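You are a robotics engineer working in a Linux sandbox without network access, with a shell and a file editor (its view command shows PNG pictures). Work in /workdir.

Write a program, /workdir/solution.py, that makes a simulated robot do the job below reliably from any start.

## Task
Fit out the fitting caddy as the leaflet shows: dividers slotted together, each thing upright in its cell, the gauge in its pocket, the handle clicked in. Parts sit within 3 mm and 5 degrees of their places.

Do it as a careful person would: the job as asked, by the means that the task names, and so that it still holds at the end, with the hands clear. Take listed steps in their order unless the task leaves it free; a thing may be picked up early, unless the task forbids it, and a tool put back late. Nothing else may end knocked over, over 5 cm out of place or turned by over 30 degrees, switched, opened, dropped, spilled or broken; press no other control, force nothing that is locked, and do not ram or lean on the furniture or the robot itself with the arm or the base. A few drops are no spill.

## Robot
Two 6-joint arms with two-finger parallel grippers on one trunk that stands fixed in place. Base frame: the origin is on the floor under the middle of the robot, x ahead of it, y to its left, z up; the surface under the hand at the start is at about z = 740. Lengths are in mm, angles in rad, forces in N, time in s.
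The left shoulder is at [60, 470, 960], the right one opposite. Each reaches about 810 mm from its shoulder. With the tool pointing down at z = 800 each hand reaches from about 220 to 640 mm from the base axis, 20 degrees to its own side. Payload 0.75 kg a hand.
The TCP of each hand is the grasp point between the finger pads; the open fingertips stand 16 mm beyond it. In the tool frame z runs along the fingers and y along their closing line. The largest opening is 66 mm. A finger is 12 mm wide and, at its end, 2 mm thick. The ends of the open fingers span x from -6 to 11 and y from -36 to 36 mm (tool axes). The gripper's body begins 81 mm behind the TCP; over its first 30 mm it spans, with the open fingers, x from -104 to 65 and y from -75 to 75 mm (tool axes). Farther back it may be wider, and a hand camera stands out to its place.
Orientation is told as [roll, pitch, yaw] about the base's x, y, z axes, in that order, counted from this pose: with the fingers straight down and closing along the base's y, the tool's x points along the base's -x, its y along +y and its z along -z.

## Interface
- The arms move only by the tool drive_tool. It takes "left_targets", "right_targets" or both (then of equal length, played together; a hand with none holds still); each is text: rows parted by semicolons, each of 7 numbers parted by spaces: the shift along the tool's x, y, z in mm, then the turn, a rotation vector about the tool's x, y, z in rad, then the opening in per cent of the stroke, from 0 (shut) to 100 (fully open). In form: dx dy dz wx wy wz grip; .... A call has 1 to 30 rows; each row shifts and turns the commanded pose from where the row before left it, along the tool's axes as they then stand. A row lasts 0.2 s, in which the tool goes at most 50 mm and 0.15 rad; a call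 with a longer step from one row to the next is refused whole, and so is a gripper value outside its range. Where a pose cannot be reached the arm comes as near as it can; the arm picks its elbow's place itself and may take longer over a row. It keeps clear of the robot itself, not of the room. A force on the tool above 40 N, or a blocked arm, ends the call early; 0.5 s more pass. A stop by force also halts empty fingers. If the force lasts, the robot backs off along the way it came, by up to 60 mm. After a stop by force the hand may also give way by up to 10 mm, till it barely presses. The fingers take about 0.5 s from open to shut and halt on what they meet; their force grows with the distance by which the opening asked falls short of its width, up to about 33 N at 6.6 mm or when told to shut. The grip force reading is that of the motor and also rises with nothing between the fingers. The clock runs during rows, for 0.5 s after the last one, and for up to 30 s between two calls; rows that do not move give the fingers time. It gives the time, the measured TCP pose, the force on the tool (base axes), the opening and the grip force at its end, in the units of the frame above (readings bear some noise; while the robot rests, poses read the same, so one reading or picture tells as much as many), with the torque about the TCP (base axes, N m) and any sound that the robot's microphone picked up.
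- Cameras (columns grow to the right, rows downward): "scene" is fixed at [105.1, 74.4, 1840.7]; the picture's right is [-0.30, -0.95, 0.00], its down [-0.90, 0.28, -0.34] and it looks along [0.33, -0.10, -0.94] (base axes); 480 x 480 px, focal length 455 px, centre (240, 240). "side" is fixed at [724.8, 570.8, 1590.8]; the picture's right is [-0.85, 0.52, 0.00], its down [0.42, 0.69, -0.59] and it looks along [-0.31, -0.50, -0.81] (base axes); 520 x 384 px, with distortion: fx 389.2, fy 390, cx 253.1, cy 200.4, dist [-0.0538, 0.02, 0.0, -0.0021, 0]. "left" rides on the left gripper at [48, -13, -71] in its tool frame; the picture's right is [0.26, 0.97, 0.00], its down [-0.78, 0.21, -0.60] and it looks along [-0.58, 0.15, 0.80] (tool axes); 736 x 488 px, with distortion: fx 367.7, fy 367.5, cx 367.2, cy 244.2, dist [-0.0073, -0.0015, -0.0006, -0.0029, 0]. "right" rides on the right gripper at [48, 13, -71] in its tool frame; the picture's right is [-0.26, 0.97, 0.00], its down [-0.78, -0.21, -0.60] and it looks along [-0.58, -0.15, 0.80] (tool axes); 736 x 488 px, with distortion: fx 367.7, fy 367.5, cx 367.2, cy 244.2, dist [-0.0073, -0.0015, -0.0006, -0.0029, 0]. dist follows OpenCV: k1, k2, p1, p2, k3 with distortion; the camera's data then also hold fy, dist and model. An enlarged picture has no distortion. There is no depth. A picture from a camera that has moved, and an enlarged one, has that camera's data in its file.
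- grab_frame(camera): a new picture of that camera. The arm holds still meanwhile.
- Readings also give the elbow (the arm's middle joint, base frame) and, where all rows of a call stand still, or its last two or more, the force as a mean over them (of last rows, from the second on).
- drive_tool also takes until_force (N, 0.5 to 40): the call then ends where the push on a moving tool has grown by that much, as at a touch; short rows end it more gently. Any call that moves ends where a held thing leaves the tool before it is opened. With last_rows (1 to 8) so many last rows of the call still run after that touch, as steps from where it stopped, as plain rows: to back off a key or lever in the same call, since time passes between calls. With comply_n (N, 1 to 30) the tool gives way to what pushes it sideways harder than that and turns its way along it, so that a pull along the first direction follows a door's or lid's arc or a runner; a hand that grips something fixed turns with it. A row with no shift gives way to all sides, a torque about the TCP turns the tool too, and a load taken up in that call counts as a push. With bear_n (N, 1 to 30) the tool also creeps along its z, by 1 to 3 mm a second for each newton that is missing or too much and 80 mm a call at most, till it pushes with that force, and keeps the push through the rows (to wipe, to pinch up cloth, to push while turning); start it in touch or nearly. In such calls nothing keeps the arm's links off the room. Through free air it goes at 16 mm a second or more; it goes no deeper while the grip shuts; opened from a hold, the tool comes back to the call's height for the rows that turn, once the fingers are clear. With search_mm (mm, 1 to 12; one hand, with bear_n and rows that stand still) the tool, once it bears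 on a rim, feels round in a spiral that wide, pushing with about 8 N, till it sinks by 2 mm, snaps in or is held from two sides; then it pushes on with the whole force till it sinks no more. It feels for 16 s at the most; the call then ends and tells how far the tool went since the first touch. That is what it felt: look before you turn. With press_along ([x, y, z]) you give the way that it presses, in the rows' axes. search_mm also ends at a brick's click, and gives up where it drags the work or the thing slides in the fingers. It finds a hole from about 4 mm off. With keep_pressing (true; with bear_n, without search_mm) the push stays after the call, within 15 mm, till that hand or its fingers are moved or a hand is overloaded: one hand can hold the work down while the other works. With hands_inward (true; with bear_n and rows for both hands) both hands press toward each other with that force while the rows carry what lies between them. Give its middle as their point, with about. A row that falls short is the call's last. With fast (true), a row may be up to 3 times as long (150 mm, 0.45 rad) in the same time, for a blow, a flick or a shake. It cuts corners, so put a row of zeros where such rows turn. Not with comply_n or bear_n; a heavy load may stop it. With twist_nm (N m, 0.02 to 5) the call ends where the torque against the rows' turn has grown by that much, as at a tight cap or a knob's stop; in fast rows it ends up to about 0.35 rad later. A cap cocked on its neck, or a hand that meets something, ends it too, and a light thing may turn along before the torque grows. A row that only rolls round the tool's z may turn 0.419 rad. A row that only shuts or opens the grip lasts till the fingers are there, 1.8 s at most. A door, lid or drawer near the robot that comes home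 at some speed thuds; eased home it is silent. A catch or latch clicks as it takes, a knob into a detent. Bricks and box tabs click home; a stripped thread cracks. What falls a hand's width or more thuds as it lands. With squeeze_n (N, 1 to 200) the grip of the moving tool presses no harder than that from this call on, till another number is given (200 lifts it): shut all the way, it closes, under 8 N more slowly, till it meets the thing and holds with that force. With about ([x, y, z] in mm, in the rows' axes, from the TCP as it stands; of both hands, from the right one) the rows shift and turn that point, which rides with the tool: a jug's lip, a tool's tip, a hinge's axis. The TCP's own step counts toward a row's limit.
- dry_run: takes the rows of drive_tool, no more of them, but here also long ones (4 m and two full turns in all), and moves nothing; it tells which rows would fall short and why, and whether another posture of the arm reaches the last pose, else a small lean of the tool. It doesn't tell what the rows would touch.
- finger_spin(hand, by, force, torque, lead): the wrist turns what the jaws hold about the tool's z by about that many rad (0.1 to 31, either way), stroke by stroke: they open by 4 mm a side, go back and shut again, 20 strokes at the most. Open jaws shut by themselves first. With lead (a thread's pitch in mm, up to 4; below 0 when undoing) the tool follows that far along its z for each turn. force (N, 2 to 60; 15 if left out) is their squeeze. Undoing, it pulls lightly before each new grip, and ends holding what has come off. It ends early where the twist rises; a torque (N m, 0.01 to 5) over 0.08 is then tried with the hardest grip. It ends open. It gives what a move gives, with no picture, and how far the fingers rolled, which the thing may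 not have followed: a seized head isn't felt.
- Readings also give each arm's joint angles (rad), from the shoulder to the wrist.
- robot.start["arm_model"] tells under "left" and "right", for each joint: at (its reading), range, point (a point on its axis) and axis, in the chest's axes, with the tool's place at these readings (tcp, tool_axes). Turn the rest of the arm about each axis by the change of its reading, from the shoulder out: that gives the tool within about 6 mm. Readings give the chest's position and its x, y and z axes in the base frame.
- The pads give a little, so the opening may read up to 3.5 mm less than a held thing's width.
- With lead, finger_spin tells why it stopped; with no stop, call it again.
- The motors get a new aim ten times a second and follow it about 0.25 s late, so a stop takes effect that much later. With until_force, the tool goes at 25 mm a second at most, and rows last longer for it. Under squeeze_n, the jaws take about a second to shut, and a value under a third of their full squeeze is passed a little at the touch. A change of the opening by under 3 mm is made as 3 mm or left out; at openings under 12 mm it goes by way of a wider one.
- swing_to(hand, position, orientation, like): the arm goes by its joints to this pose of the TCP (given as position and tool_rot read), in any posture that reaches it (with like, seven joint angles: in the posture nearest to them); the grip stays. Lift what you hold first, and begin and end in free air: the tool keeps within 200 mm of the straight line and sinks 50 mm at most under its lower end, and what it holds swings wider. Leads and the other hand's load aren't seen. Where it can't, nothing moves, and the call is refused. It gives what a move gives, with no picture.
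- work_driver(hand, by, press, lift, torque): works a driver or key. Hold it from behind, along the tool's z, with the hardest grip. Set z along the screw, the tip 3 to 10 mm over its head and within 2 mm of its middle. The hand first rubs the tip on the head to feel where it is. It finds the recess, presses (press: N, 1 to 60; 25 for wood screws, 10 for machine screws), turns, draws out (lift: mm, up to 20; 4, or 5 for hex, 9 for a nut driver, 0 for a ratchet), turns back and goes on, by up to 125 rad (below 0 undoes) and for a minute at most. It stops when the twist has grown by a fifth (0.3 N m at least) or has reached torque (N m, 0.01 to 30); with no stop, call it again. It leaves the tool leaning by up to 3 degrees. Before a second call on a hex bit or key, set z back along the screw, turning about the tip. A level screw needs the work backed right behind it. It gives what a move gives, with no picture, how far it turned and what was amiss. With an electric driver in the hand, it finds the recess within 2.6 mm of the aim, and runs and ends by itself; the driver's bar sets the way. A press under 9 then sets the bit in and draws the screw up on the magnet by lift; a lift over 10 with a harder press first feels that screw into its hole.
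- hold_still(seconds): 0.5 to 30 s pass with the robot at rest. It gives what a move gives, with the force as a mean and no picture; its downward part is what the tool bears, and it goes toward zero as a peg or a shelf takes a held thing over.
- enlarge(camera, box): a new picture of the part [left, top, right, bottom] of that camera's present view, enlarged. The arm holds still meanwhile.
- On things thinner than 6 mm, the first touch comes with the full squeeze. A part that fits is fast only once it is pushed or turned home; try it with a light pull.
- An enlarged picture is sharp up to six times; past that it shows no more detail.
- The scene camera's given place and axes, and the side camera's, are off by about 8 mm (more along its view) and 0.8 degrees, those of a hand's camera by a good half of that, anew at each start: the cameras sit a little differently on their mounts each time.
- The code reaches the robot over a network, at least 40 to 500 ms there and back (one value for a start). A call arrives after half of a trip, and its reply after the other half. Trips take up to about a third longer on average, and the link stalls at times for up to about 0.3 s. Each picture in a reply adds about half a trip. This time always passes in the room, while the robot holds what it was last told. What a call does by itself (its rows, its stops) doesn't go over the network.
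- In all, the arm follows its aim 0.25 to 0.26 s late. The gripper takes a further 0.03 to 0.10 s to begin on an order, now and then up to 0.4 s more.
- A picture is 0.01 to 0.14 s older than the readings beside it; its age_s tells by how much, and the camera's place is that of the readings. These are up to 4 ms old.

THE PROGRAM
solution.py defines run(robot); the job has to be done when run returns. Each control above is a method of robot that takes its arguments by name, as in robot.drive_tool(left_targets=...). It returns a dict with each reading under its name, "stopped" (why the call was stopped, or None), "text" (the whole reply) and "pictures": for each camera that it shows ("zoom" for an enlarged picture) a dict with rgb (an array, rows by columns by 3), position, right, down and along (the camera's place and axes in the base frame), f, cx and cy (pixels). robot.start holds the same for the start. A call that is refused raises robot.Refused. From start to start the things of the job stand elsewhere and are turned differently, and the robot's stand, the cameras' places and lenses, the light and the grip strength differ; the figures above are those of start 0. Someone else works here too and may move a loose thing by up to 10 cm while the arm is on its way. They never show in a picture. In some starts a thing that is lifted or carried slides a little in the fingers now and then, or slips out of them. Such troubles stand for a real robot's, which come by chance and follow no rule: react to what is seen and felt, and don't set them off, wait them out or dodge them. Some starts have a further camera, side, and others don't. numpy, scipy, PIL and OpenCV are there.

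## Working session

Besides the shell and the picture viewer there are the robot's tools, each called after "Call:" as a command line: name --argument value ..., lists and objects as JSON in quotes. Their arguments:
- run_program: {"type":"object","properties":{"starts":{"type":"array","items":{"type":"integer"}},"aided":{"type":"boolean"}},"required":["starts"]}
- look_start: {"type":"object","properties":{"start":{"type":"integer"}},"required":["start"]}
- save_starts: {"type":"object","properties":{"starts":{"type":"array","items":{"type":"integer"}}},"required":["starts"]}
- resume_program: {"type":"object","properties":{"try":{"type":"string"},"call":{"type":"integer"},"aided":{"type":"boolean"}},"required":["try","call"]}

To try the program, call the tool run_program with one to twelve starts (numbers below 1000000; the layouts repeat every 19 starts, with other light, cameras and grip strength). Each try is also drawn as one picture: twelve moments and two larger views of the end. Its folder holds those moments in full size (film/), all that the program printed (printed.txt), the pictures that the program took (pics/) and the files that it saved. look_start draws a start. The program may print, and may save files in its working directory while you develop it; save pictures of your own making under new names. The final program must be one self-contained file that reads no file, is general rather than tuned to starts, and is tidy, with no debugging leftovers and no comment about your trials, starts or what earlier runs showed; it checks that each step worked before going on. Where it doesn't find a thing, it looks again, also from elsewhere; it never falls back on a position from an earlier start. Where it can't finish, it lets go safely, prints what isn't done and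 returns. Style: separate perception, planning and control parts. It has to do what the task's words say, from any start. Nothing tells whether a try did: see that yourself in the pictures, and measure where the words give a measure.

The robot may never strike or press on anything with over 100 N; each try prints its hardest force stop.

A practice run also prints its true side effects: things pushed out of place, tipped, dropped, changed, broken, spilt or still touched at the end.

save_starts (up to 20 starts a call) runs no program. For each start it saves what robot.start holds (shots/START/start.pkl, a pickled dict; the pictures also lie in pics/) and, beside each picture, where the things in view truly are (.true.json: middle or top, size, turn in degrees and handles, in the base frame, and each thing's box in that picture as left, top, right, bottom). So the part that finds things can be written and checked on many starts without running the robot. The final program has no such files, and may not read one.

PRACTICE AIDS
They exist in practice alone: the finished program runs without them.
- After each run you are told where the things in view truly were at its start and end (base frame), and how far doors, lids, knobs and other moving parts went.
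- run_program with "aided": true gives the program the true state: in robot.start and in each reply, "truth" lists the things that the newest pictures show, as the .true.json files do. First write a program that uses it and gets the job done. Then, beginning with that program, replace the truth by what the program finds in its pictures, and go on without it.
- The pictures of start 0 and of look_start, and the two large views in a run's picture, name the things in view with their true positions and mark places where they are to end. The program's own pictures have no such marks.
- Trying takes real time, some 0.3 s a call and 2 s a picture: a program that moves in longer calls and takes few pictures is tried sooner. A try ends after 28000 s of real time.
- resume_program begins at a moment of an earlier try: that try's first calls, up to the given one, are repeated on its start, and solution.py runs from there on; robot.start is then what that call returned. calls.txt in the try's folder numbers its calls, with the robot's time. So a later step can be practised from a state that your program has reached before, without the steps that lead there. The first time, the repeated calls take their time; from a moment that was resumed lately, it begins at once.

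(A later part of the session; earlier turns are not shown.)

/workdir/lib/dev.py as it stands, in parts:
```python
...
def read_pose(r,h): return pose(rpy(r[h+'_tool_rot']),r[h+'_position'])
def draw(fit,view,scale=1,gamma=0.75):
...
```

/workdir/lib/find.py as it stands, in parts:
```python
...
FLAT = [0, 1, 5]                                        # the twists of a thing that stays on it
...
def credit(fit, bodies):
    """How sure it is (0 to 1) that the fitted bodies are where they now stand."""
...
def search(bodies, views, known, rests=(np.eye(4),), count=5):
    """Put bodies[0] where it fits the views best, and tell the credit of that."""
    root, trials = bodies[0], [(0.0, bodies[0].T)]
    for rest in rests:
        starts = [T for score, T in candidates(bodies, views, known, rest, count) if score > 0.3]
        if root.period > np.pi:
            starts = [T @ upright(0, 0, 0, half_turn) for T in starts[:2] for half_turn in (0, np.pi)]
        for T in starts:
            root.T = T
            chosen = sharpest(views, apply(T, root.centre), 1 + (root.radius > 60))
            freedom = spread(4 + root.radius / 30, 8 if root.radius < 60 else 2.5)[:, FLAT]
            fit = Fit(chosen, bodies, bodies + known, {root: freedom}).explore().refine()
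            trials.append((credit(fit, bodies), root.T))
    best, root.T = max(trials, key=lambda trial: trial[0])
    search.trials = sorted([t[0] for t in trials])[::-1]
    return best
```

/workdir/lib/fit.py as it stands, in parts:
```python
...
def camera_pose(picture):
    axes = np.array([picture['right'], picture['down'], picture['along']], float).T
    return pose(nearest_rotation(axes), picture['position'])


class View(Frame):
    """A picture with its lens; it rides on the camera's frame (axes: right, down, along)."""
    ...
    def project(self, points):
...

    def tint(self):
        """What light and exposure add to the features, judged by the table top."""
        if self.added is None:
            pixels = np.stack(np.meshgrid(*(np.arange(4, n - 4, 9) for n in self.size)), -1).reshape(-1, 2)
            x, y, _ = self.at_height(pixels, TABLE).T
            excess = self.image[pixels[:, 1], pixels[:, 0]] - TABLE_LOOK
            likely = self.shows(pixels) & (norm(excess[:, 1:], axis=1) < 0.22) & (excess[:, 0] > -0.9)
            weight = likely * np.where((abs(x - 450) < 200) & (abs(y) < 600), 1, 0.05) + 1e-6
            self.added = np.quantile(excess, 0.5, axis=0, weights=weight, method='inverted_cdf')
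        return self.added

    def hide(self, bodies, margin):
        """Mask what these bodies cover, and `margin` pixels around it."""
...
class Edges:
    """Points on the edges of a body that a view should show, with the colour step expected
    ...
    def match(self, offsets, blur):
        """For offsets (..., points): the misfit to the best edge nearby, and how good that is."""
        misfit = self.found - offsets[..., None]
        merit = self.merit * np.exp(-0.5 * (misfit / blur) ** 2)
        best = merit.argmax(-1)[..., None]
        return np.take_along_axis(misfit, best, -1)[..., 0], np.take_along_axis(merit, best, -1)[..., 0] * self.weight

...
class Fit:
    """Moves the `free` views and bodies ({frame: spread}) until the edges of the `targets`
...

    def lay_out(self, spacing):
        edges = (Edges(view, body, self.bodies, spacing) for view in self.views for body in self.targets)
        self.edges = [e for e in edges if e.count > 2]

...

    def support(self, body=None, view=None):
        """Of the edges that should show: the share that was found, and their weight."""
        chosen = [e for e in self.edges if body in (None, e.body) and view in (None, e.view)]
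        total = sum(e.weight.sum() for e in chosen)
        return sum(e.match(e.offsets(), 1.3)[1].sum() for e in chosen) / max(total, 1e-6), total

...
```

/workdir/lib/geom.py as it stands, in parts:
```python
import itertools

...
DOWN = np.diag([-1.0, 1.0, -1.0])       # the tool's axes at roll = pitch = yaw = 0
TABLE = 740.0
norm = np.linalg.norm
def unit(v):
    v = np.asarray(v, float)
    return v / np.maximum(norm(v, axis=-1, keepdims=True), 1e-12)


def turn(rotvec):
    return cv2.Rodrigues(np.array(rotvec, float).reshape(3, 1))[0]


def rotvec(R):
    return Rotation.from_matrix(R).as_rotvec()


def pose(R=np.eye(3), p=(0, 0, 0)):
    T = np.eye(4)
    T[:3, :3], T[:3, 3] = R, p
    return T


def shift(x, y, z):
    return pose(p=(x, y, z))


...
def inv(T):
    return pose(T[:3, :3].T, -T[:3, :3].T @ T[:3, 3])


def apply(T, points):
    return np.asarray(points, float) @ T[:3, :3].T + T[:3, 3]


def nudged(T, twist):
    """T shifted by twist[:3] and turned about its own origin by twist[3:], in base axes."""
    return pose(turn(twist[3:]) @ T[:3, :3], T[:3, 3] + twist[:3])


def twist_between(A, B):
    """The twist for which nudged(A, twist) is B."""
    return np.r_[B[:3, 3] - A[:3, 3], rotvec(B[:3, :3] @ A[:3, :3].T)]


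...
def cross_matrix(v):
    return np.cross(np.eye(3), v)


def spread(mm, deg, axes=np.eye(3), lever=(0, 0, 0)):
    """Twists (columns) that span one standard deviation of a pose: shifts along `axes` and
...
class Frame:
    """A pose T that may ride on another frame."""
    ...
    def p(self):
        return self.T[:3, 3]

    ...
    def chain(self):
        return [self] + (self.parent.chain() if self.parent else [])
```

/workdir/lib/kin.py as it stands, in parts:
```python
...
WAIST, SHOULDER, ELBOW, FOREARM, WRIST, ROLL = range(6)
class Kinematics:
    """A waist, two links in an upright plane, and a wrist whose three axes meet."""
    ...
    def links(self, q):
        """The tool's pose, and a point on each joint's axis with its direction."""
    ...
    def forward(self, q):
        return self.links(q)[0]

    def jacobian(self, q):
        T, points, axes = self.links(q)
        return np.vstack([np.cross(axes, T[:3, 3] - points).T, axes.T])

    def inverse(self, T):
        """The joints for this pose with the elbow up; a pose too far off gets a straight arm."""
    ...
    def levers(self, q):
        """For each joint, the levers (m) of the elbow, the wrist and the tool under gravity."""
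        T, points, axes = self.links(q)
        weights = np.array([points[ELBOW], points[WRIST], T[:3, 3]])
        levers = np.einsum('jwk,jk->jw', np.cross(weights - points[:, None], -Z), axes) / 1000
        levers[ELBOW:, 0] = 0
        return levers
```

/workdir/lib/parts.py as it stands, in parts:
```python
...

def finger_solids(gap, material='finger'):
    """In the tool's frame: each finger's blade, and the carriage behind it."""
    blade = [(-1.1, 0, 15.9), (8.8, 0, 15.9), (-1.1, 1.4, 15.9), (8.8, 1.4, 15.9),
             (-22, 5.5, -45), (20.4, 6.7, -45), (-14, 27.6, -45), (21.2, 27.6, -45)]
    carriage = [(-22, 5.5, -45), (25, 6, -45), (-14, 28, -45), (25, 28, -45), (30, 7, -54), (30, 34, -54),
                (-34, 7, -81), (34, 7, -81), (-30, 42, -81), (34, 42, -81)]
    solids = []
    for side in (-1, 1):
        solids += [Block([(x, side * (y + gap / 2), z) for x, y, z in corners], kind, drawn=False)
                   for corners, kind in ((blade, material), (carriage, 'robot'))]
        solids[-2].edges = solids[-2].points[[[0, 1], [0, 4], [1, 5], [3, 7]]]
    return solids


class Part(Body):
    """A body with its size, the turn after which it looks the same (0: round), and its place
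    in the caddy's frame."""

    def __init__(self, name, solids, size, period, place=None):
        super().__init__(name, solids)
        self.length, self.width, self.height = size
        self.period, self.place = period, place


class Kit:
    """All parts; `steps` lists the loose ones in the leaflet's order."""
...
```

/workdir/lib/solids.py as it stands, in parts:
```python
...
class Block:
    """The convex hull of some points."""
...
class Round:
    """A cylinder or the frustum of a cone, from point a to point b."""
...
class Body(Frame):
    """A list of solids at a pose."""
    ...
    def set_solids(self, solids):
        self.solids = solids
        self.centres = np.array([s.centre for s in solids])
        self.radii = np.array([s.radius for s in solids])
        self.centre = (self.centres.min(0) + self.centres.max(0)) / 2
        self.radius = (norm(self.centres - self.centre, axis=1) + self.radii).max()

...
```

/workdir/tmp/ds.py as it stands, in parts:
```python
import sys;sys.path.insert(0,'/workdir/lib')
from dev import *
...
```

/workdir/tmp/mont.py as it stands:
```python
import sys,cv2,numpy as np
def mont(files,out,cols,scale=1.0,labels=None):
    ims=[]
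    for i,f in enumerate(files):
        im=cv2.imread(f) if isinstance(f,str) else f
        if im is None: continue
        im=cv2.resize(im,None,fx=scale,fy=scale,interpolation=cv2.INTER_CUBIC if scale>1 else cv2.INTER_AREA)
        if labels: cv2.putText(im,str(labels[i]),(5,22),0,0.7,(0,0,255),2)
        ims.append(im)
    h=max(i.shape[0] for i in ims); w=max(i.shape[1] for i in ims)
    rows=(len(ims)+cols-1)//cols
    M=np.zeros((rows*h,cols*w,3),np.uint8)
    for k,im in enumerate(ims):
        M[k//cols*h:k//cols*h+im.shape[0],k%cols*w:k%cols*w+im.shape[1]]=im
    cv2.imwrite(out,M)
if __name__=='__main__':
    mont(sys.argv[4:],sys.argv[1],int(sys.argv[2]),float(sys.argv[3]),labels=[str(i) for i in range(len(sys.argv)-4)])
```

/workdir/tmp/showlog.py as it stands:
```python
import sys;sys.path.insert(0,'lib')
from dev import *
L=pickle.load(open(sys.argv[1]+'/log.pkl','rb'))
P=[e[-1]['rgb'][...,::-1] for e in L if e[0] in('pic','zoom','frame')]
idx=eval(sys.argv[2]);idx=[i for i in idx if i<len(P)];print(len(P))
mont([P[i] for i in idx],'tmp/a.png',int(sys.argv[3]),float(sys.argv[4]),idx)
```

Call:
run_program --starts '[19,22,31]'

```text
start 19: the program ran to its end; ended at 326 s after 237 calls; force stops 0; side effects: none; picture: runs/014_start19/film.png
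truly, at the start (base frame, mm): fitting caddy middle [378.0, -10.0, 758.0], turned -90.0 degrees; long divider middle [398.0, 337.0, 760.0], turned -93.0 degrees; long divider middle [523.0, 330.0, 760.0], turned -93.0 degrees; short divider middle [356.0, 340.0, 760.0], turned -93.0 degrees; short divider middle [440.0, 335.0, 760.0], turned -93.0 degrees; short divider middle [482.0, 332.0, 760.0], turned -93.0 degrees; hem gauge middle [314.0, 342.0, 762.0], turned -93.0 degrees; thread reel middle [357.0, -408.0, 767.0], turned -155.0 degrees; thread reel middle [566.0, -157.0, 767.0], turned -180.0 degrees; thread reel middle [590.0, -393.0, 767.0], turned -130.0 degrees; thread reel middle [293.0, -206.0, 767.0], turned -24.0 degrees; thread reel middle [597.0, -239.0, 767.0], turned -169.0 degrees; thread reel middle [587.0, -326.0, 767.0], turned -128.0 degrees; needle case middle [431.0, -409.0, 768.0], turned -86.0 degrees; button pot middle [450.0, -325.0, 764.0], turned -141.0 degrees; pincushion middle [344.0, -333.0, 765.0], turned 90.0 degrees
truly, at the end (base frame, mm): fitting caddy middle [378.0, -10.0, 758.0], turned -90.0 degrees; long divider middle [398.0, 337.0, 760.0], turned -93.0 degrees; long divider middle [523.0, 330.0, 760.0], turned -93.0 degrees; short divider middle [356.0, 340.0, 760.0], turned -93.0 degrees; short divider middle [440.0, 335.0, 760.0], turned -93.0 degrees; short divider middle [482.0, 332.0, 760.0], turned -93.0 degrees; hem gauge middle [314.0, 342.0, 762.0], turned -93.0 degrees; thread reel middle [357.0, -408.0, 767.0], turned -155.0 degrees; thread reel middle [566.0, -157.0, 767.0], turned -180.0 degrees; thread reel middle [590.0, -393.0, 767.0], turned -130.0 degrees; thread reel middle [293.0, -206.0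, 767.0], turned -24.0 degrees; thread reel middle [597.0, -239.0, 767.0], turned -169.0 degrees; thread reel middle [587.0, -326.0, 767.0], turned -128.0 degrees; needle case middle [431.0, -409.0, 768.0], turned -86.0 degrees; button pot middle [450.0, -325.0, 764.0], turned -141.0 degrees; pincushion middle [344.0, -333.0, 765.0], turned 90.0 degrees
lean cmd [520. 620. 738.] err [-4.  -1.9 17.1] [-0.11  0.8  -0.32] [-1.2, -0.3, -2.2] 0.0 stopped in row 19 (left hand): the force on the tool changed by as much as was asked; the commanded pose now lies on the row's line, as far along as the tool got
[516.0, 618.1, 755.1] [0.004, -0.986, 0.291]
lean cmd [520. 620. 738.] err [-3.7 -2.1 34.8] [-0.01  1.19 -0.35] [-1.3, -0.4, 2.1] 0.0 stopped in row 15 (left hand): the force on the tool changed by as much as was asked; the commanded pose now lies on the row's line, as far along as the tool got
[516.3, 617.9, 772.8] [-0.019, 0.982, -2.622]

start 22: the program ran to its end; ended at 328 s after 237 calls; force stops 0; side effects: none; picture: runs/014_start22/film.png
truly, at the start (base frame, mm): fitting caddy middle [447.0, 79.0, 758.0], turned -81.0 degrees; long divider middle [485.0, 361.0, 760.0], turned -81.0 degrees; long divider middle [609.0, 381.0, 760.0], turned -81.0 degrees; short divider middle [443.0, 354.0, 760.0], turned -81.0 degrees; short divider middle [526.0, 367.0, 760.0], turned -81.0 degrees; short divider middle [568.0, 374.0, 760.0], turned -81.0 degrees; hem gauge middle [402.0, 347.0, 762.0], turned -81.0 degrees; thread reel middle [574.0, -387.0, 767.0], turned -103.0 degrees; thread reel middle [606.0, -149.0, 767.0], turned -94.0 degrees; thread reel middle [373.0, -390.0, 767.0], turned 123.0 degrees; thread reel middle [310.0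, -135.0, 767.0], turned -103.0 degrees; thread reel middle [592.0, -250.0, 767.0], turned 156.0 degrees; thread reel middle [313.0, -200.0, 767.0], turned 118.0 degrees; needle case middle [523.0, -240.0, 768.0], turned -152.0 degrees; button pot middle [404.0, -465.0, 764.0], turned 86.0 degrees; pincushion middle [398.0, -150.0, 765.0], turned -2.0 degrees
truly, at the end (base frame, mm): fitting caddy middle [447.0, 79.0, 758.0], turned -81.0 degrees; long divider middle [485.0, 361.0, 760.0], turned -81.0 degrees; long divider middle [609.0, 381.0, 760.0], turned -81.0 degrees; short divider middle [443.0, 354.0, 760.0], turned -81.0 degrees; short divider middle [526.0, 367.0, 760.0], turned -81.0 degrees; short divider middle [568.0, 374.0, 760.0], turned -81.0 degrees; hem gauge middle [402.0, 347.0, 762.0], turned -81.0 degrees; thread reel middle [574.0, -387.0, 767.0], turned -103.0 degrees; thread reel middle [606.0, -149.0, 767.0], turned -94.0 degrees; thread reel middle [373.0, -390.0, 767.0], turned 123.0 degrees; thread reel middle [310.0, -135.0, 767.0], turned -103.0 degrees; thread reel middle [592.0, -250.0, 767.0], turned 156.0 degrees; thread reel middle [313.0, -200.0, 767.0], turned 118.0 degrees; needle case middle [523.0, -240.0, 768.0], turned -152.0 degrees; button pot middle [404.0, -465.0, 764.0], turned 86.0 degrees; pincushion middle [398.0, -150.0, 765.0], turned -2.0 degrees
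lean cmd [520. 620. 738.] err [-5.4 -2.9 55.7] [-0.74  1.63 -0.22] [0.5, -0.8, -6.1] 0.0 stopped in row 8 (left hand): the force on the tool changed by as much as was asked; the commanded pose now lies on the row's line, as far along as the tool got
[514.6, 617.1, 793.7] [-0.007, -0.969, 0.302]
lean cmd [520. 620. 738.] err [-6.2 -1.7 34.6] [-0.37  1.05 -0.18] [-4.5, -1.1, 3.1] 0.0 stopped in row 15 (left hand): the force on the tool changed by as much as was asked; the commanded pose now lies on the row's line, as far along as the tool got
[513.8, 618.3, 772.6] [-0.007, 0.981, -2.609]

start 31: the program ran to its end; ended at 343 s after 237 calls; force stops 0; side effects: none; picture: runs/014_start31/film.png
truly, at the start (base frame, mm): fitting caddy middle [415.0, 77.0, 758.0], turned -86.0 degrees; long divider middle [496.0, 363.0, 760.0], turned -70.0 degrees; long divider middle [615.0, 406.0, 760.0], turned -70.0 degrees; short divider middle [457.0, 349.0, 760.0], turned -70.0 degrees; short divider middle [536.0, 377.0, 760.0], turned -70.0 degrees; short divider middle [575.0, 392.0, 760.0], turned -70.0 degrees; hem gauge middle [417.0, 335.0, 762.0], turned -70.0 degrees; thread reel middle [531.0, -408.0, 767.0], turned 8.0 degrees; thread reel middle [475.0, -250.0, 767.0], turned 102.0 degrees; thread reel middle [382.0, -430.0, 767.0], turned -110.0 degrees; thread reel middle [637.0, -166.0, 767.0], turned -119.0 degrees; thread reel middle [314.0, -175.0, 767.0], turned 3.0 degrees; thread reel middle [615.0, -454.0, 767.0], turned -167.0 degrees; needle case middle [322.0, -463.0, 768.0], turned -75.0 degrees; button pot middle [506.0, -102.0, 764.0], turned -89.0 degrees; pincushion middle [555.0, -241.0, 765.0], turned 59.0 degrees
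truly, at the end (base frame, mm): fitting caddy middle [415.0, 77.0, 758.0], turned -86.0 degrees; long divider middle [496.0, 363.0, 760.0], turned -70.0 degrees; long divider middle [615.0, 406.0, 760.0], turned -70.0 degrees; short divider middle [457.0, 349.0, 760.0], turned -70.0 degrees; short divider middle [536.0, 377.0, 760.0], turned -70.0 degrees; short divider middle [575.0, 392.0, 760.0], turned -70.0 degrees; hem gauge middle [417.0, 335.0, 762.0], turned -70.0 degrees; thread reel middle [531.0, -408.0, 767.0], turned 8.0 degrees; thread reel middle [475.0, -250.0, 767.0], turned 102.0 degrees; thread reel middle [382.0, -430.0, 767.0], turned -110.0 degrees; thread reel middle [637.0, -166.0, 767.0], turned -119.0 degrees; thread reel middle [314.0, -175.0, 767.0], turned 3.0 degrees; thread reel middle [615.0, -454.0, 767.0], turned -167.0 degrees; needle case middle [322.0, -463.0, 768.0], turned -75.0 degrees; button pot middle [506.0, -102.0, 764.0], turned -89.0 degrees; pincushion middle [555.0, -241.0, 765.0], turned 59.0 degrees
lean cmd [520. 620. 738.] err [-5.2 -2.7 18.3] [-0.38  0.9  -0.2 ] [-7.3, -1.8, 0.7] 0.0 stopped in row 19 (left hand): the force on the tool changed by as much as was asked; the commanded pose now lies on the row's line, as far along as the tool got
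[514.8, 617.3, 756.3] [-0.003, -0.983, 0.299]
lean cmd [520. 620. 738.] err [-5.4 -1.6 34.9] [-0.09  1.14 -0.15] [-4.0, -0.3, 3.7] 0.0 stopped in row 15 (left hand): the force on the tool changed by as much as was asked; the commanded pose now lies on the row's line, as far along as the tool got
[514.6, 618.4, 772.9] [-0.016, 0.982, -2.616]
```

```bash
cd /workdir; python tmp/showlog.py runs/014_start19 "[0,1]" 2 0.8; cat > tmp/t_fr2.py <<'E'
import pickle,numpy as np
np.set_printoptions(precision=1,suppress=True,linewidth=200)
for n in(19,22,31):
  D=pickle.load(open(f'runs/014_start{n}/fric.pkl','rb'))
  for h in('left','right'):
    d=[e for e in D if e[0]==h];dr=np.array([e[2] for e in d]);off=np.array([e[3] for e in d])*1e3;lv=np.array([e[4] for e in d]);o=[]
    for j in range(6):
        tau=lv[:,j]@[.35,.4,.25] if j==1 else lv[:,j]@[0,.6,.4] if j==2 else lv[:,j,2]
        A=np.c_[tau,-dr[:,j],-dr[:,j]*abs(tau)] if j in(1,2,3,4) else -dr[:,j:j+1]
        c=np.linalg.lstsq(A,off[:,j],rcond=None)[0];o.append('%s %.1f'%(c,(off[:,j]-A@c).std()))
    print(n,h[0],' | '.join(o))
print(np.percentile(lv[:,1]@[.35,.4,.25],[0,50,100])*100,np.percentile(lv[:,2]@[0,.6,.4],[0,50,100])*100)
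E
python tmp/t_fr2.py
```

```text
2
19 l [1.6] 2.4 | [49.5  5.9 17.1] 2.7 | [27.7  1.5 18.2] 4.4 | [8869.6    2.6    8.3] 563.5 | [-13.6   2.9  -2.1] 403.4 | [2.4] 653.8
19 r [2.5] 2.0 | [49.8  3.4 28.2] 2.4 | [ 27.3  18.6 -43.4] 3.2 | [ 73.5   4.3 -43.7] 3.9 | [ 41.6   5.8 -32.7] 2.8 | [3.7] 4.6
22 l [3.1] 2.8 | [51.   0.6 41.2] 2.9 | [  28.6   60.  -182.1] 4.3 | [8862.7    4.     8.6] 563.8 | [ 17.1   2.8 -40. ] 404.5 | [4.2] 653.5
22 r [2.] 2.7 | [49.9  3.6 29.7] 3.7 | [ 24.5  16.6 -32.7] 5.3 | [ 80.3   4.5 -45.3] 2.7 | [ 57.4   5.4 -53.3] 4.7 | [2.4] 4.4
31 l [2.2] 1.6 | [50.8  5.4 24.8] 1.9 | [ 26.6  12.5 -17.2] 2.5 | [8849.4    3.5   10.7] 564.7 | [26.5  2.9  4.6] 404.0 | [2.4] 654.6
31 r [1.5] 1.6 | [50.2  2.1 32.7] 1.5 | [ 26.9  20.9 -46.3] 2.7 | [95.   1.4 51.3] 3.6 | [36.1  2.9 10.6] 2.6 | [3.8] 4.7
[14.5 31.8 47.4] [25.8 28.9 33.6]
```

View /workdir/tmp/a.png

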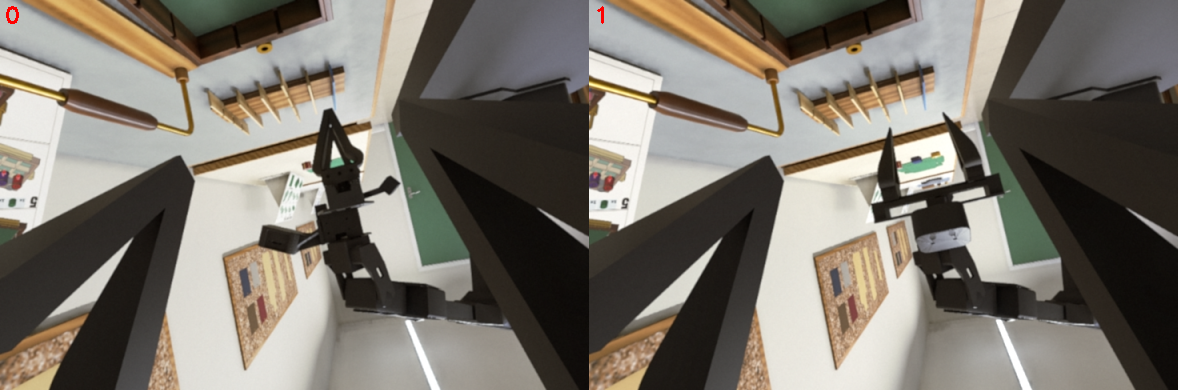

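```bash
cd /workdir; cat >> lib/kin.py <<'E'


class Friction:
    """How far each joint rests from its command: gravity pulls it down, and friction holds it
    back by a band whose width is learnt from the moves."""

    SAG = np.array([[0, 0, 0], [17.5, 20, 12.5], [0, 16.2, 10.8], [0, 0, 80], [0, 0, 45], [0, 0, 0]]) / 1000
    BAND = np.array([2.2, 3.5, 7.0, 3.5, 3.5, 3.2]) / 1000

    def __init__(self, kinematics):
        self.kinematics = kinematics
        self.scale = np.ones(6)

    def sag_and_band(self, q):
        sag = (self.SAG * self.kinematics.levers(q)).sum(1)
        band = self.BAND + 0.58 * abs(sag) * (np.arange(6) == SHOULDER)
        return sag, band * self.scale

    def command(self, q, push):
        """The command that brings the joints to q, where `push` is the way each moves (-1 to 1)."""
        sag, band = self.sag_and_band(q)
        return q - sag + push * band

    def learn(self, q, push, reached):
        shortfall = (q - reached) * push / self.sag_and_band(q)[1]
        self.scale = np.clip(self.scale * (1 + 0.08 * shortfall.clip(-1, 1)), 0.5, 2.2)


class PoseError:
    """The twist from where the hand is read to where the cameras saw it: a Gaussian process
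    over the joint angles, with offsets of the joints and of the tool as its trend."""

    OFFSETS = np.array([0.4, 0.6, 0.6, 1.5, 1.5, 1.5]) * DEG
    FIXED, LOCAL, NOISE = (np.repeat([mm, deg * DEG], 3) for mm, deg in ((6, 1.5), (2.5, 0.7), (1.0, 0.3)))

    def __init__(self, kinematics):
        self.kinematics = kinematics
        self.samples = []

    def trend(self, q):
        axes = np.kron(np.eye(2), self.kinematics.forward(q)[:3, :3])
        return np.hstack([self.kinematics.jacobian(q) * self.OFFSETS, axes * self.FIXED, np.diag(self.FIXED)])

    def kernel(self, qs, trends, q, trend):
        near = np.exp(-0.5 * ((np.reshape(qs, (-1, 6)) - q) ** 2 @ [1, 1, 1, 0.4, 0.4, 0.2]) / 0.35 ** 2)
        return trends @ trend.T + np.kron(near[:, None], np.diag(self.LOCAL ** 2))

    def add(self, q, twist, doubt):
        """The newest sample is followed exactly, so that small moves after a look are true to it."""
        self.samples = [s for s in self.samples if norm(s[0] - q) > 0.1][-39:] + [(q, twist, doubt, self.trend(q))]
        self.qs, twists, doubts, trends = zip(*self.samples)
        self.trends = np.vstack(trends)
        K = np.hstack([self.kernel(self.qs, self.trends, q, trend) for q, trend in zip(self.qs, trends)])
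        for i, doubt in enumerate(doubts):
            K[6 * i:6 * i + 6, 6 * i:6 * i + 6] += (doubt + np.diag(self.NOISE ** 2)) * (0.003 if i == len(doubts) - 1 else 1)
        self.inverse = np.linalg.inv(K)
        self.weights = self.inverse @ np.concatenate(twists)

    def predict(self, q):
        """The twist at these joint angles, and its covariance."""
        trend = self.trend(q)
        prior = self.kernel([q], trend, q, trend) + np.diag((0.7 * self.NOISE) ** 2)
        if not self.samples:
            return np.zeros(6), prior
        k = self.kernel(self.qs, self.trends, q, trend)
        return k.T @ self.weights, prior - k.T @ self.inverse @ k
E
cat > tmp/t_hand.py <<'E'
import sys,pickle;sys.path.insert(0,'lib')
from dev import *
from kin import *
def housing(side):
    return [box((-18,22),(-75,75),(-102,-81),'robot'),box((-22,34),(-34,34),(-112,-81),'robot'),box((-26,26),(-32,32),(-215,-112),'robot'),
      Block([(x,y,z) for y in(-27,27) for x,z in((-104,-103),(-96,-124),(-55,-134),(-20,-126),(-62,-86),(-62,-88))],'robot'),
      Block([(20,-13*side+a,-98+b) for a in(-4,4) for b in(-4,4)]+[(55+a,-13*side+b,-80+c) for a in(-11,11) for b in(-12,12) for c in(-11,11)],'robot')]
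ims=[]
for n in(19,31):
  L=pickle.load(open(f'runs/014_start{n}/log.pkl','rb'))
  for e in L:
    if e[0]=='pic':
        v=View(e[-1]);T=read_pose(e[3],'left');im=(255*(v.rgb[...,::-1]/255.)**.5).astype(np.uint8);im=cv2.resize(im,None,fx=3,fy=3,interpolation=cv2.INTER_CUBIC)
        for s in housing(1)+finger_solids(66)[1::2]:
            h=cv2.convexHull((v.project(apply(T,s.points))*3+1).astype(np.int32));cv2.polylines(im,[h],True,(0,0,255),1)
        ims.append(im[380:1150,900:1650][::-1,::-1])
cv2.imwrite('tmp/a.png',cv2.resize(np.vstack([np.hstack(ims[:2]),np.hstack(ims[2:])]),None,fx=.7,fy=.7))
E
python tmp/t_hand.py
```

```text
(no output)
```

View /workdir/tmp/a.png

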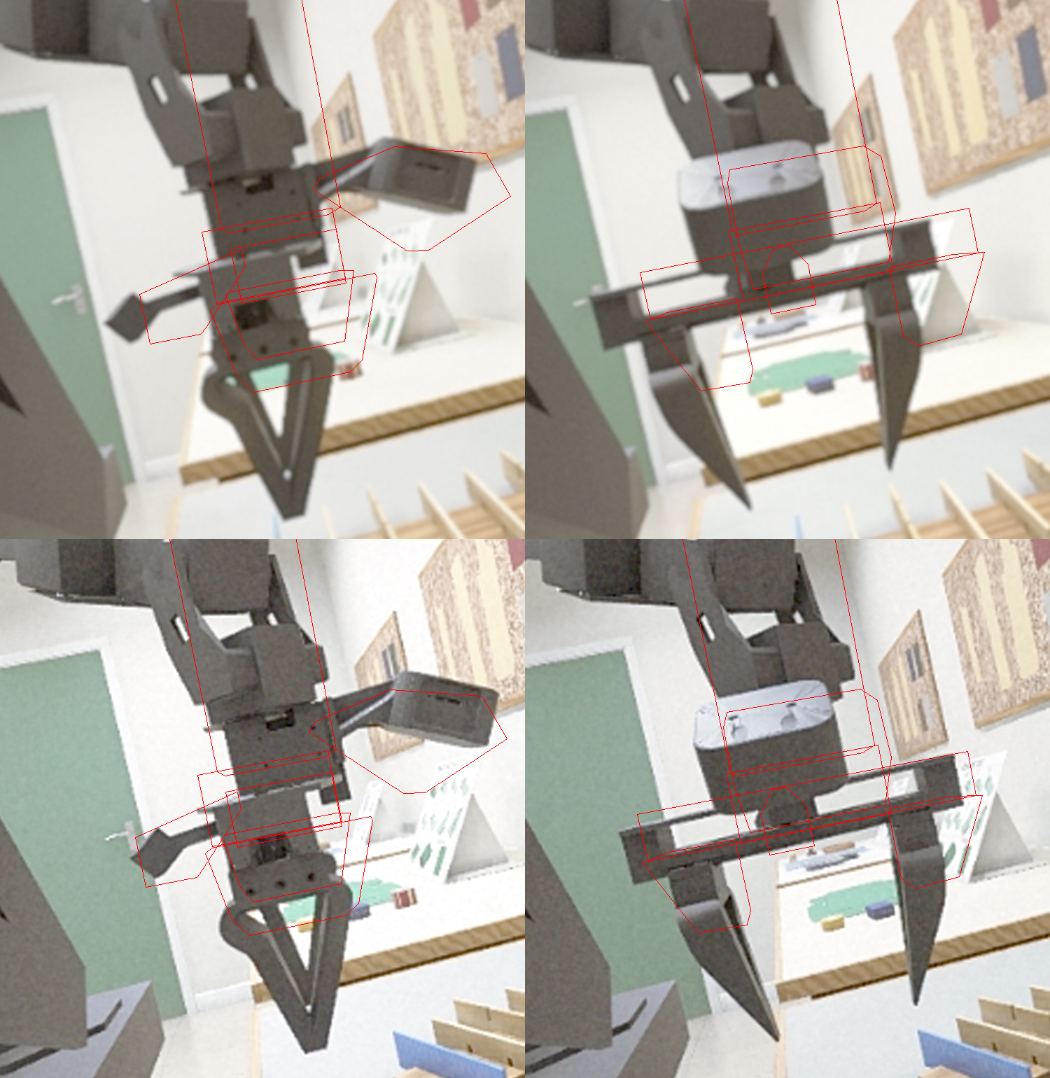

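```bash
cd /workdir; python - <<'E'
s=open('lib/parts.py').read()
a=s.index("def finger_solids");b=s.index("class Part(Body)")
s=s[:a]+'''@functools.lru_cache(maxsize=None)
def hand_solids(gap, side):
    """In the tool's frame: the fingers' blades, their carriages, then the rail, the motor and
    the two camera mounts. `side` is 1 for the left hand and -1 for the right."""
    blade = [(-1.1, 0, 15.9), (8.8, 0, 15.9), (-1.1, 1.4, 15.9), (8.8, 1.4, 15.9),
             (-22, 5.5, -45), (20.4, 6.7, -45), (-14, 27.6, -45), (21.2, 27.6, -45)]
    carriage = [(-22, 5.5, -45), (25, 6, -45), (-14, 28, -45), (25, 28, -45), (30, 7, -54), (30, 34, -54),
                (-34, 7, -81), (34, 7, -81), (-30, 42, -81), (34, 42, -81)]
    solids = [Block([(x, s * (y + gap / 2), z) for x, y, z in corners], material, drawn=False)
              for corners, material in ((blade, 'finger'), (carriage, 'robot')) for s in (-1, 1)]
    for solid in solids[:2]:
        solid.edges = solid.points[[[0, 1], [0, 4], [1, 5], [3, 7]]]
    housing = [((-20, 28), (-75, 75), (-103, -81)), ((-34, 38), (-36, 36), (-225, -100)),
               ((-104, -25), (-32, 32), (-138, -103)), ((30, 65), (-13 * side - 12, -13 * side + 12), (-100, -79))]
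    return solids + [box(*spans, 'robot', drawn=False) for spans in housing]


'''+s[b:]
open('lib/parts.py','w').write(s)
s=open('lib/geom.py').read()
s=s.replace("import itertools","import functools\nimport itertools")
open('lib/geom.py','w').write(s)

s=open('lib/fit.py').read()
a=s.index("    def lay_out(self");b=s.index("    def support(self")
s=s[:a]+'''    def lay_out(self, views, targets, spacing):
        edges = (Edges(view, body, self.bodies, spacing) for view in views for body in targets if view.faces(body))
        self.edges = [e for e in edges if e.count > 2]

    def slopes(self, edges):
        J = np.zeros((edges.count, len(self.state)))
        for frame in edges.view.chain() + edges.body.chain():
            if frame in self.free:
                J[:, self.columns[frame]] = edges.slopes(frame) @ self.free[frame]
        return J

    def adopt(self, state):
        self.state = state
        for frame, S in self.free.items():
            T, to_parent = self.prior[frame]
            frame.local = to_parent @ nudged(T, S @ state[self.columns[frame]])

    def undo(self):
        self.adopt(0 * self.state)

    def explore(self, frames=None, views=None, targets=None, width=1.0):
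        """Search widely for some of the frames, by some of the edges: a population of poses is
        narrowed down on ever sharper edges."""
        self.lay_out(views or self.views, targets or self.targets, 11.0)
        if not self.edges:
            return self
        active = np.r_[tuple(self.columns[frame] for frame in frames or self.free)]
        slopes, origin = [self.slopes(e)[:, active] for e in self.edges], -self.state[active]
        for e, J in zip(self.edges, slopes):
            e.search(min(3 * width * np.percentile(norm(J, axis=1), 90) + 4, 110))
        J = np.vstack(slopes)
        gram, eye = J.T @ J / len(J), np.eye(len(active))
        random = np.random.default_rng(0)
        crowd = np.vstack([0 * origin, 1.3 * width * random.normal(size=(1500, len(eye)))])
        blur = max(width * np.sqrt(np.trace(gram)) / 3, 1.5)
        while True:
            crowd = self.climb(self.best(crowd, origin, slopes, blur, 20, gram), origin, slopes, blur)
            if blur <= 1.5:
                break
            jitter = np.linalg.cholesky(np.linalg.inv(eye / width ** 2 * 2 + gram / blur ** 2 * 2))
            crowd = np.vstack([crowd, crowd.repeat(30, 0) + random.normal(size=(30 * len(crowd), len(eye))) @ jitter.T])
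            blur = max(blur / 2, 1.5)
        state = self.state.copy()
        state[active] += self.best(crowd, origin, slopes, blur, 1, gram)[0]
        self.adopt(state)
        return self

    def best(self, crowd, origin, slopes, blur, count, gram):
        """The highest scoring poses that differ from one another in the picture."""
        score = sum(e.score(crowd @ J.T, blur) for e, J in zip(self.edges, slopes))
        score = self.STIFFNESS * score - 0.5 * ((crowd - origin) ** 2).sum(1)
        crowd, chosen = crowd[np.argsort(-score)], []
        while len(crowd) and len(chosen) < count:
            chosen.append(crowd[0])
            apart = crowd - crowd[0]
            crowd = crowd[((apart @ gram) * apart).sum(1) > (0.7 * blur) ** 2]
        return np.array(chosen)

    def climb(self, crowd, origin, slopes, blur, rounds=4):
        J = np.vstack(slopes)
        for _ in range(rounds):
            misfit, merit = np.concatenate([e.match(crowd @ S.T, blur) for e, S in zip(self.edges, slopes)], 2)
            weighted = J.T * (merit * self.STIFFNESS / blur ** 2)[:, None]
            information = weighted @ J + np.eye(J.shape[1])
            pull = weighted @ misfit[..., None] - (crowd - origin)[..., None]
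            crowd = crowd + np.linalg.solve(information, pull)[..., 0]
        if J.shape[1] == len(self.state):
            self.information = information[0]
        return crowd

    def refine(self, blurs=(2.0, 1.1)):
        for blur in blurs:
            self.lay_out(self.views, self.targets, 7.0)
            if not self.edges:
                break
            for e in self.edges:
                e.search(3 * blur + 2)
            slopes = [self.slopes(e) for e in self.edges]
            self.adopt(self.state + self.climb(0 * self.state[None], -self.state, slopes, blur, 6)[0])
        return self

'''+s[b:]
s=s.replace('''    def tint(self):''','''    def faces(self, body):
        """Whether any of the body may lie within the picture."""
        x, y, z = apply(inv(self.T) @ body.T, body.centre)
        low, high = -self.middle / self.focal, (self.size - self.middle) / self.focal
        beyond = np.r_[(low * z - [x, y]) / np.hypot(1, low), ([x, y] - high * z) / np.hypot(1, high)]
        return beyond.max() < body.radius

    def tint(self):''')
open('lib/fit.py','w').write(s)
s=open('lib/find.py').read()
s=s.replace("    search.trials = sorted([t[0] for t in trials])[::-1]\n","")
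open('lib/find.py','w').write(s)
E
cat > lib/arm.py <<'E'
from kin import *

# ======================================================================================
# Control: moving an arm and its fingers.
# ======================================================================================

STROKE = 66.0


class Link:
    """The robot, with its latest readings."""

    def __init__(self, robot):
        self.robot, self.reading = robot, robot.start

    def move(self, control, **arguments):
        self.reading = getattr(self.robot, control)(**arguments)
        return self.reading['stopped']

    def picture(self, camera, box=None):
        if box is None:
            return self.robot.grab_frame(camera=camera)['pictures'][camera]
        return self.robot.enlarge(camera=camera, box=box)['pictures']['zoom']


class Arm:
    """`read` is the tool's pose by the motors, `aim` its commanded pose, and `hand` stands where
    it is believed to be. Goals are given as joint angles."""

    def __init__(self, link, name):
        self.link, self.name, self.side = link, name, 1 if name == 'left' else -1
        self.kinematics = Kinematics(link.reading['arm_model'][name], link.reading['chest position'])
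        self.friction, self.error = Friction(self.kinematics), PoseError(self.kinematics)
        self.hand = Body(f'{name} hand', hand_solids(STROKE, self.side))
        self.limbs = Body(f'{name} arm', self.hand.solids)
        self.refresh()
        self.camera = Frame(camera_pose(link.reading['pictures'][name]), self.hand)
        self.aim, self.aim_known = self.read, False
        self.opening, self.squeeze = STROKE, 200
        self.held = None

    def refresh(self):
        reading = self.link.reading
        R = Rotation.from_euler('xyz', reading[f'{self.name}_tool_rot']).as_matrix() @ DOWN
        self.read = pose(R, reading[f'{self.name}_position'])
        self.q = self.kinematics.inverse(self.read)
        self.gap, self.force = reading[f'{self.name}_finger_gap'], np.array(reading[f'{self.name}_ft_force'])
        twist, self.doubt = self.error.predict(self.q)
        self.hand.T = nudged(self.read, twist)
        self.hand.set_solids(hand_solids(round(2 * self.gap) / 2, self.side))
        self.limbs.set_solids(self.limb_solids(self.q))

    def limb_solids(self, q):
        points = self.kinematics.links(q)[1]
        reach = 30 * unit(points[WRIST] - points[ELBOW])
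        return [Round(points[SHOULDER] - 60 * Z, points[ELBOW] + 30 * Z, 65, 50, 'robot', drawn=False),
                Round(points[ELBOW] - 2 * reach, points[WRIST] + reach, 50, 42, 'robot', drawn=False)]

    def sighted(self, doubt):
        """Learn from where a picture has just put the hand."""
        self.error.add(self.q, twist_between(self.read, self.hand.T), doubt)
        self.doubt = self.error.predict(self.q)[1]

    def joints_for(self, T):
        """The joint readings at which the hand truly is at T."""
        q = self.kinematics.inverse(T)
        for _ in range(3):
            q = self.kinematics.inverse(nudged(T, -self.error.predict(q)[0]))
        return q

    def swing(self, q):
        """Go by the joints, in free air; this also makes the commanded pose known."""
        command = self.friction.command(q, 0)
        self.aim = self.kinematics.forward(command)
        angles = Rotation.from_matrix(self.aim[:3, :3] @ DOWN).as_euler('xyz')
        self.aim_known = not self.link.move('swing_to', hand=self.name, position=self.aim[:3, 3].tolist(),
                                            orientation=angles.tolist(), like=np.insert(command, 2, 0).tolist())
        self.refresh()

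    def drive(self, commands, **options):
        """Send joint commands as rows, one to a row; tell whether all of them ran."""
        aims, last = [], self.aim
        for command in commands:
            twist = twist_between(last, self.kinematics.forward(command))
            count = int(max(norm(twist[:3]) / 48, norm(twist[3:]) / 0.145)) + 1
            aims += [nudged(last, twist * (k + 1) / count) for k in range(count)]
            last = aims[-1]
        for first in range(0, len(aims), 30):
            chunk = aims[first:first + 30]
            steps = [inv(a) @ b for a, b in zip([self.aim] + chunk, chunk)]
            rows = [[*step[:3, 3], *rotvec(step[:3, :3]), 100 * self.opening / STROKE] for step in steps]
            text = '; '.join(' '.join(f'{value:.6f}' for value in row) for row in rows)
            stopped = self.link.move('drive_tool', **{f'{self.name}_targets': text}, squeeze_n=self.squeeze, **options)
            self.refresh()
            if stopped:
                self.aim, self.aim_known = self.read, False
                return False
            self.aim = chunk[-1]
        return True

    def follow(self, path, **options):
        """Go through joint angles, with the commands leading by what friction will take."""
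        path = np.array(path)
        band = self.friction.sag_and_band(self.q)[1]
        push = np.clip((self.kinematics.inverse(self.aim) - self.friction.command(self.q, 0)) / band, -1, 1)
        commands, anchor = [], self.q
        for q in path:
            moved = abs(q - anchor) > 0.0015
            push, anchor = np.where(moved, np.sign(q - anchor), push), np.where(moved, q, anchor)
            commands.append(self.friction.command(anchor, push))
        done = self.drive(commands, **options)
        if done and self.aim_known and len(path) > 4:
            steady = (path[-1] - path[len(path) // 2]) * push > 0.03
            self.friction.learn(anchor, push * steady, self.q)
        return done

    def glide(self, T, step=6.0, **options):
        """Take the hand to T in a straight line."""
        twist = twist_between(self.hand.T, T)
        count = int(max(norm(twist[:3]), 200 * norm(twist[3:])) / step) + 1
        start, end = self.q, self.joints_for(T)
        line = [self.kinematics.inverse(nudged(self.hand.T, twist * k / count)) for k in range(count + 1)]
        return self.follow([q + (start - line[0]) * (1 - k / count) + (end - line[-1]) * k / count
                            for k, q in enumerate(line)][1:], **options)

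    def rise(self, height, step=8.0):
        return self.glide(shift(0, 0, height) @ self.hand.T, step)

    def settle(self, goal, points, tolerance, tries=5):
        """Rock the joints that stick off the goal, ever less, until the points (in the tool's frame)
        miss their places by less than the tolerance; heights count little."""
        T, J = self.kinematics.forward(goal), self.kinematics.jacobian(goal)
        effects = np.array([J[:3] - cross_matrix(T[:3, :3] @ p) @ J[3:] for p in points]) * [[1], [1], [0.3]]
        trim, fading = np.zeros(6), np.linspace(1, 0, 13) * (-1) ** np.arange(13)
        for _ in range(tries):
            miss = goal - self.q
            if norm(effects @ miss, axis=1).max() < tolerance:
                break
            each = norm(effects, axis=1).max(0) * abs(miss)
            rocked = each > min(0.6 * tolerance, 0.7 * each.max())
            centre = self.friction.command(np.where(rocked, goal + trim, self.q), 0)
            swing = rocked * np.sign(miss) * (self.friction.sag_and_band(goal)[1] * 1.3 + 0.003)
            if not self.drive([centre + share * swing for share in fading]):
                break
            trim += 0.4 * rocked * (goal - self.q)
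        return norm(effects @ (goal - self.q), axis=1).max()

    def set_opening(self, gap, squeeze=None):
        self.opening, self.squeeze = float(np.clip(gap, 0, STROKE)), squeeze or self.squeeze
        return self.drive([self.kinematics.inverse(self.aim)] * 3)
E
cat > lib/eyes.py <<'E'
from arm import *

# ======================================================================================
# Perception 3: keeping track of the parts and the hands.
# ======================================================================================

PLATFORM = Body('platform', [box((-300, 180), (-640, 640), (700, 833), 'robot', drawn=False)])
TILES = [(x, y) for x in (370, 640) for y in (-450, -150, 150, 450)]
SURE = 0.3                              # the least credit at which a part counts as seen


class Eyes:
    def __init__(self, link, kit, arms):
        self.link, self.kit, self.arms = link, kit, arms
        pictures = link.reading['pictures']
        self.overhead = Frame(camera_pose(pictures['scene']))
        cameras = {'scene': self.overhead, **{arm.name: arm.camera for arm in arms}}
        self.lenses = {name: View(pictures[name], frame) for name, frame in cameras.items()}
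        self.robot = [PLATFORM] + [body for arm in arms for body in (arm.hand, arm.limbs)]
        self.known = []

    def view(self, camera, points=None):
        """A new picture, enlarged on the points if there are any, with the robot masked."""
        lens, box = self.lenses[camera], None
        if points is not None:
            pixels = lens.project(points)
            size = lens.size * np.clip((np.ptp(pixels, axis=0) / lens.size).max(), 1 / 6, 1)
            corner = np.clip((pixels.min(0) + pixels.max(0) - size) / 2, 0, lens.size - size)
            box = [int(value) for value in (*corner, *(corner + size))]
        view = View(self.link.picture(camera, box), lens.parent)
        if camera == 'scene':
            view.hide(self.robot, 0.012 * view.focal[0])
        elif camera != 'scene':
            view.hide([lens.parent.parent], 0.015 * view.focal[0])
        return view

    def family(self, root):
        return [root] + [part for part in self.known if part.parent is root]

    def standing(self):
        """The parts that rest on the table."""
        return [part for part in self.known if part.parent is None]

    def overhead_views(self):
        square = 205 * np.array([X, Y, -X, -Y]) * 1.0
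        return [self.view('scene')] + [self.view('scene', square + [x, y, TABLE]) for x, y in TILES]

    def find(self, roots, views):
        """Search the views for parts that aren't known; tell which are still missing."""
        missing = []
        for root in roots:
            bodies = [root] + [part for part in self.kit.steps if part.parent is root]
            if search(bodies, views, self.known) > SURE:
                self.known += bodies
            else:
                missing.append(root)
        return missing

    def level_overhead(self, views):
        """Correct the overhead camera's height and tilt by the sizes and heights of the parts."""
        free = {part: spread(30, 5)[:, FLAT] for part in self.standing()}
        free[self.overhead] = spread(15, 0.8)[:, 2:5]
        return Fit(views[1:], self.known, self.known, free).refine((2.5, 2.0, 1.1))

    def calibrate(self, arm):
        """Find how the camera sits on the hand, by the edges of the fingers."""
        view = View(self.link.picture(arm.name), arm.camera)
        return Fit([view], [arm.hand], [arm.hand], {arm.camera: spread(4, 0.25)}).explore().refine()

    def register(self):
        """Find both hands in the overhead camera's map, and shift the map into the robot's frame."""
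        fits = []
        for arm in self.arms:
            view, freedom = self.view(arm.name), spread(14, 2.5)
            fits.append(Fit([view], self.known, self.known + self.robot, {arm.hand: freedom}).explore().refine())
        offset = np.mean([arm.read[:3, 3] - arm.hand.p for arm in self.arms], axis=0) * (X + Y)
        for frame in self.standing() + [self.overhead] + [arm.hand for arm in self.arms]:
            frame.T = shift(*offset) @ frame.T
        for arm, fit in zip(self.arms, fits):
            arm.sighted(fit.doubt(arm.hand))
        return fits

    def look(self, arm, part, observer=None, freedom=None):
        """See where the arm's hand and the part truly are, through its own camera and that of
        an observer. `freedom` is how far the part may be from where it is believed to be.
        Tell the credit of the part; if that is low, nothing is learnt about it."""
        watchers = [arm] + [observer] * (observer is not None)
        views = [self.view(arm.name)]
        if observer:
            views.append(self.view(observer.name, np.vstack([corners(body, 15) for body in (part, self.kit.caddy)])))
        others = [body for body in self.known if part not in body.chain() and arm.hand not in body.chain()]
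        free = {body: spread(1.5, 0.4 if body.radius > 60 else 3)[:, FLAT] for body in others
                if body.parent is None and any(view.faces(body) for view in views)}
        free.update({watcher.hand: np.linalg.cholesky(watcher.doubt) for watcher in watchers})
        free[part] = spread(2.5, 2)[:, FLAT] if freedom is None else freedom
        fit = Fit(views, self.known, self.known + self.robot, free)
        for width in (1.0, 2.5):
            fit.undo()
            for watcher, view in zip(watchers, views):
                fit.explore([watcher.hand], [view], others if arm.held is part else self.known, width)
            fit.explore([part], views, self.family(part), width).refine()
            sure = credit(fit, self.family(part))
            if sure > SURE + 0.1:
                break
        if sure < SURE:
            fit.undo()
        else:
            for watcher in watchers:
                watcher.sighted(fit.doubt(watcher.hand))
        self.fit = fit
        return sure


def corners(part, margin=0.0):
    """The corners of the box around a part."""
    spans = [(-part.length / 2 - margin, part.length / 2 + margin), (-part.width / 2 - margin, part.width / 2 + margin),
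             (0, part.height + margin)]
    return apply(part.T, list(itertools.product(*spans)))
E
cat > lib/rec.py <<'E'
"""Development only: records every reply of the robot so that a run can be replayed offline."""
import pickle,cv2,numpy as np,copy,sys
def pack(r):
    r=dict(r);r.pop('text',None)
    r['pictures']={k:{**p,'rgb':cv2.imencode('.png',np.ascontiguousarray(p['rgb']))[1]} for k,p in r.get('pictures',{}).items()}
    return r
def unpack(r):
    r=dict(r);r['pictures']={k:{**p,'rgb':cv2.imdecode(p['rgb'],1)} for k,p in r['pictures'].items()};return r
class Recorder:
    def __init__(s,robot):
        s.r=robot;s.start=robot.start;s.Refused=robot.Refused;s.f=open('rec.pkl','wb');pickle.dump(('start',{},pack(robot.start)),s.f);s.n=0
    def __getattr__(s,name):
        def call(**kw):
            try: r=getattr(s.r,name)(**kw)
            except s.Refused as e:
                pickle.dump((name,kw,str(e)),s.f);s.f.flush();s.n+=1;raise
            pickle.dump((name,kw,pack(r)),s.f);s.f.flush();s.n+=1
            if r.get('stopped'): print('   STOP',s.n,r['stopped'][:110])
            return r
        return call
def records(path):
    f=open(path,'rb')
    while True:
        try: yield pickle.load(f)
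        except EOFError: return
class End(BaseException): pass
class Replay:
    class Refused(Exception): pass
    def __init__(s,path,until=10**9):
        s.it=records(path);s.start=unpack(next(s.it)[2]);s.n=0;s.until=until
    def __getattr__(s,name):
        def call(**kw):
            if s.n>=s.until: raise End('until')
            try: n,k,r=next(s.it)
            except StopIteration: raise End('end of record')
            s.n+=1
            if n!=name or k.get('camera')!=kw.get('camera'): raise End('diverged at %d: %s vs %s'%(s.n,name,n))
            if isinstance(r,str): raise s.Refused(r)
            return unpack(r)
        return call
E
cat > solution.py <<'E'
import os;os.environ['OMP_NUM_THREADS']='1'
import sys;sys.path.insert(0,'/workdir/lib')
from eyes import *
from dev import draw,mont,time
import rec
def run(robot):
    if not isinstance(robot,rec.Replay): robot=rec.Recorder(robot)
    link=Link(robot);kit=Kit();arms=[Arm(link,n) for n in('left','right')];E=Eyes(link,kit,arms);t=time.process_time()
    for a in arms: a.swing(a.kinematics.inverse(pose(turn(-Z*.35*a.side)@DOWN,(190,440*a.side,1130))))
    V=E.overhead_views();print('missing',[p.name for p in E.find([kit.caddy,kit.rack,kit.stand]+kit.things,V)],time.process_time()-t)
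    f=E.level_overhead(V);print('level',f.state[-3:]*[15,.8,.8],f.support(),time.process_time()-t);ims=[draw(f,V[0])]
    for a in arms:
        f=E.calibrate(a);print(a.name,'mount',f.state*[4,4,4,.25,.25,.25],f.support())
    c=kit.caddy.p.copy()
    for a,f in zip(arms,E.register()):
        print(a.name,a.error.samples[0][1]*[1,1,1,57,57,57],np.sqrt(np.diag(f.doubt(a.hand)))*[1,1,1,57,57,57],f.support());ims.append(draw(f,f.views[0]))
    print('shift',kit.caddy.p-c,time.process_time()-t)
    print([ (b.name[:5],*apply(b.T,(0,-5*(b is kit.caddy),0))[:2].round().astype(int).tolist()) for b in [kit.caddy,kit.gauge]+kit.things[:9]])
    mont(ims,'m.png',3,.7,range(3))
E
```

```text
(no output)
```

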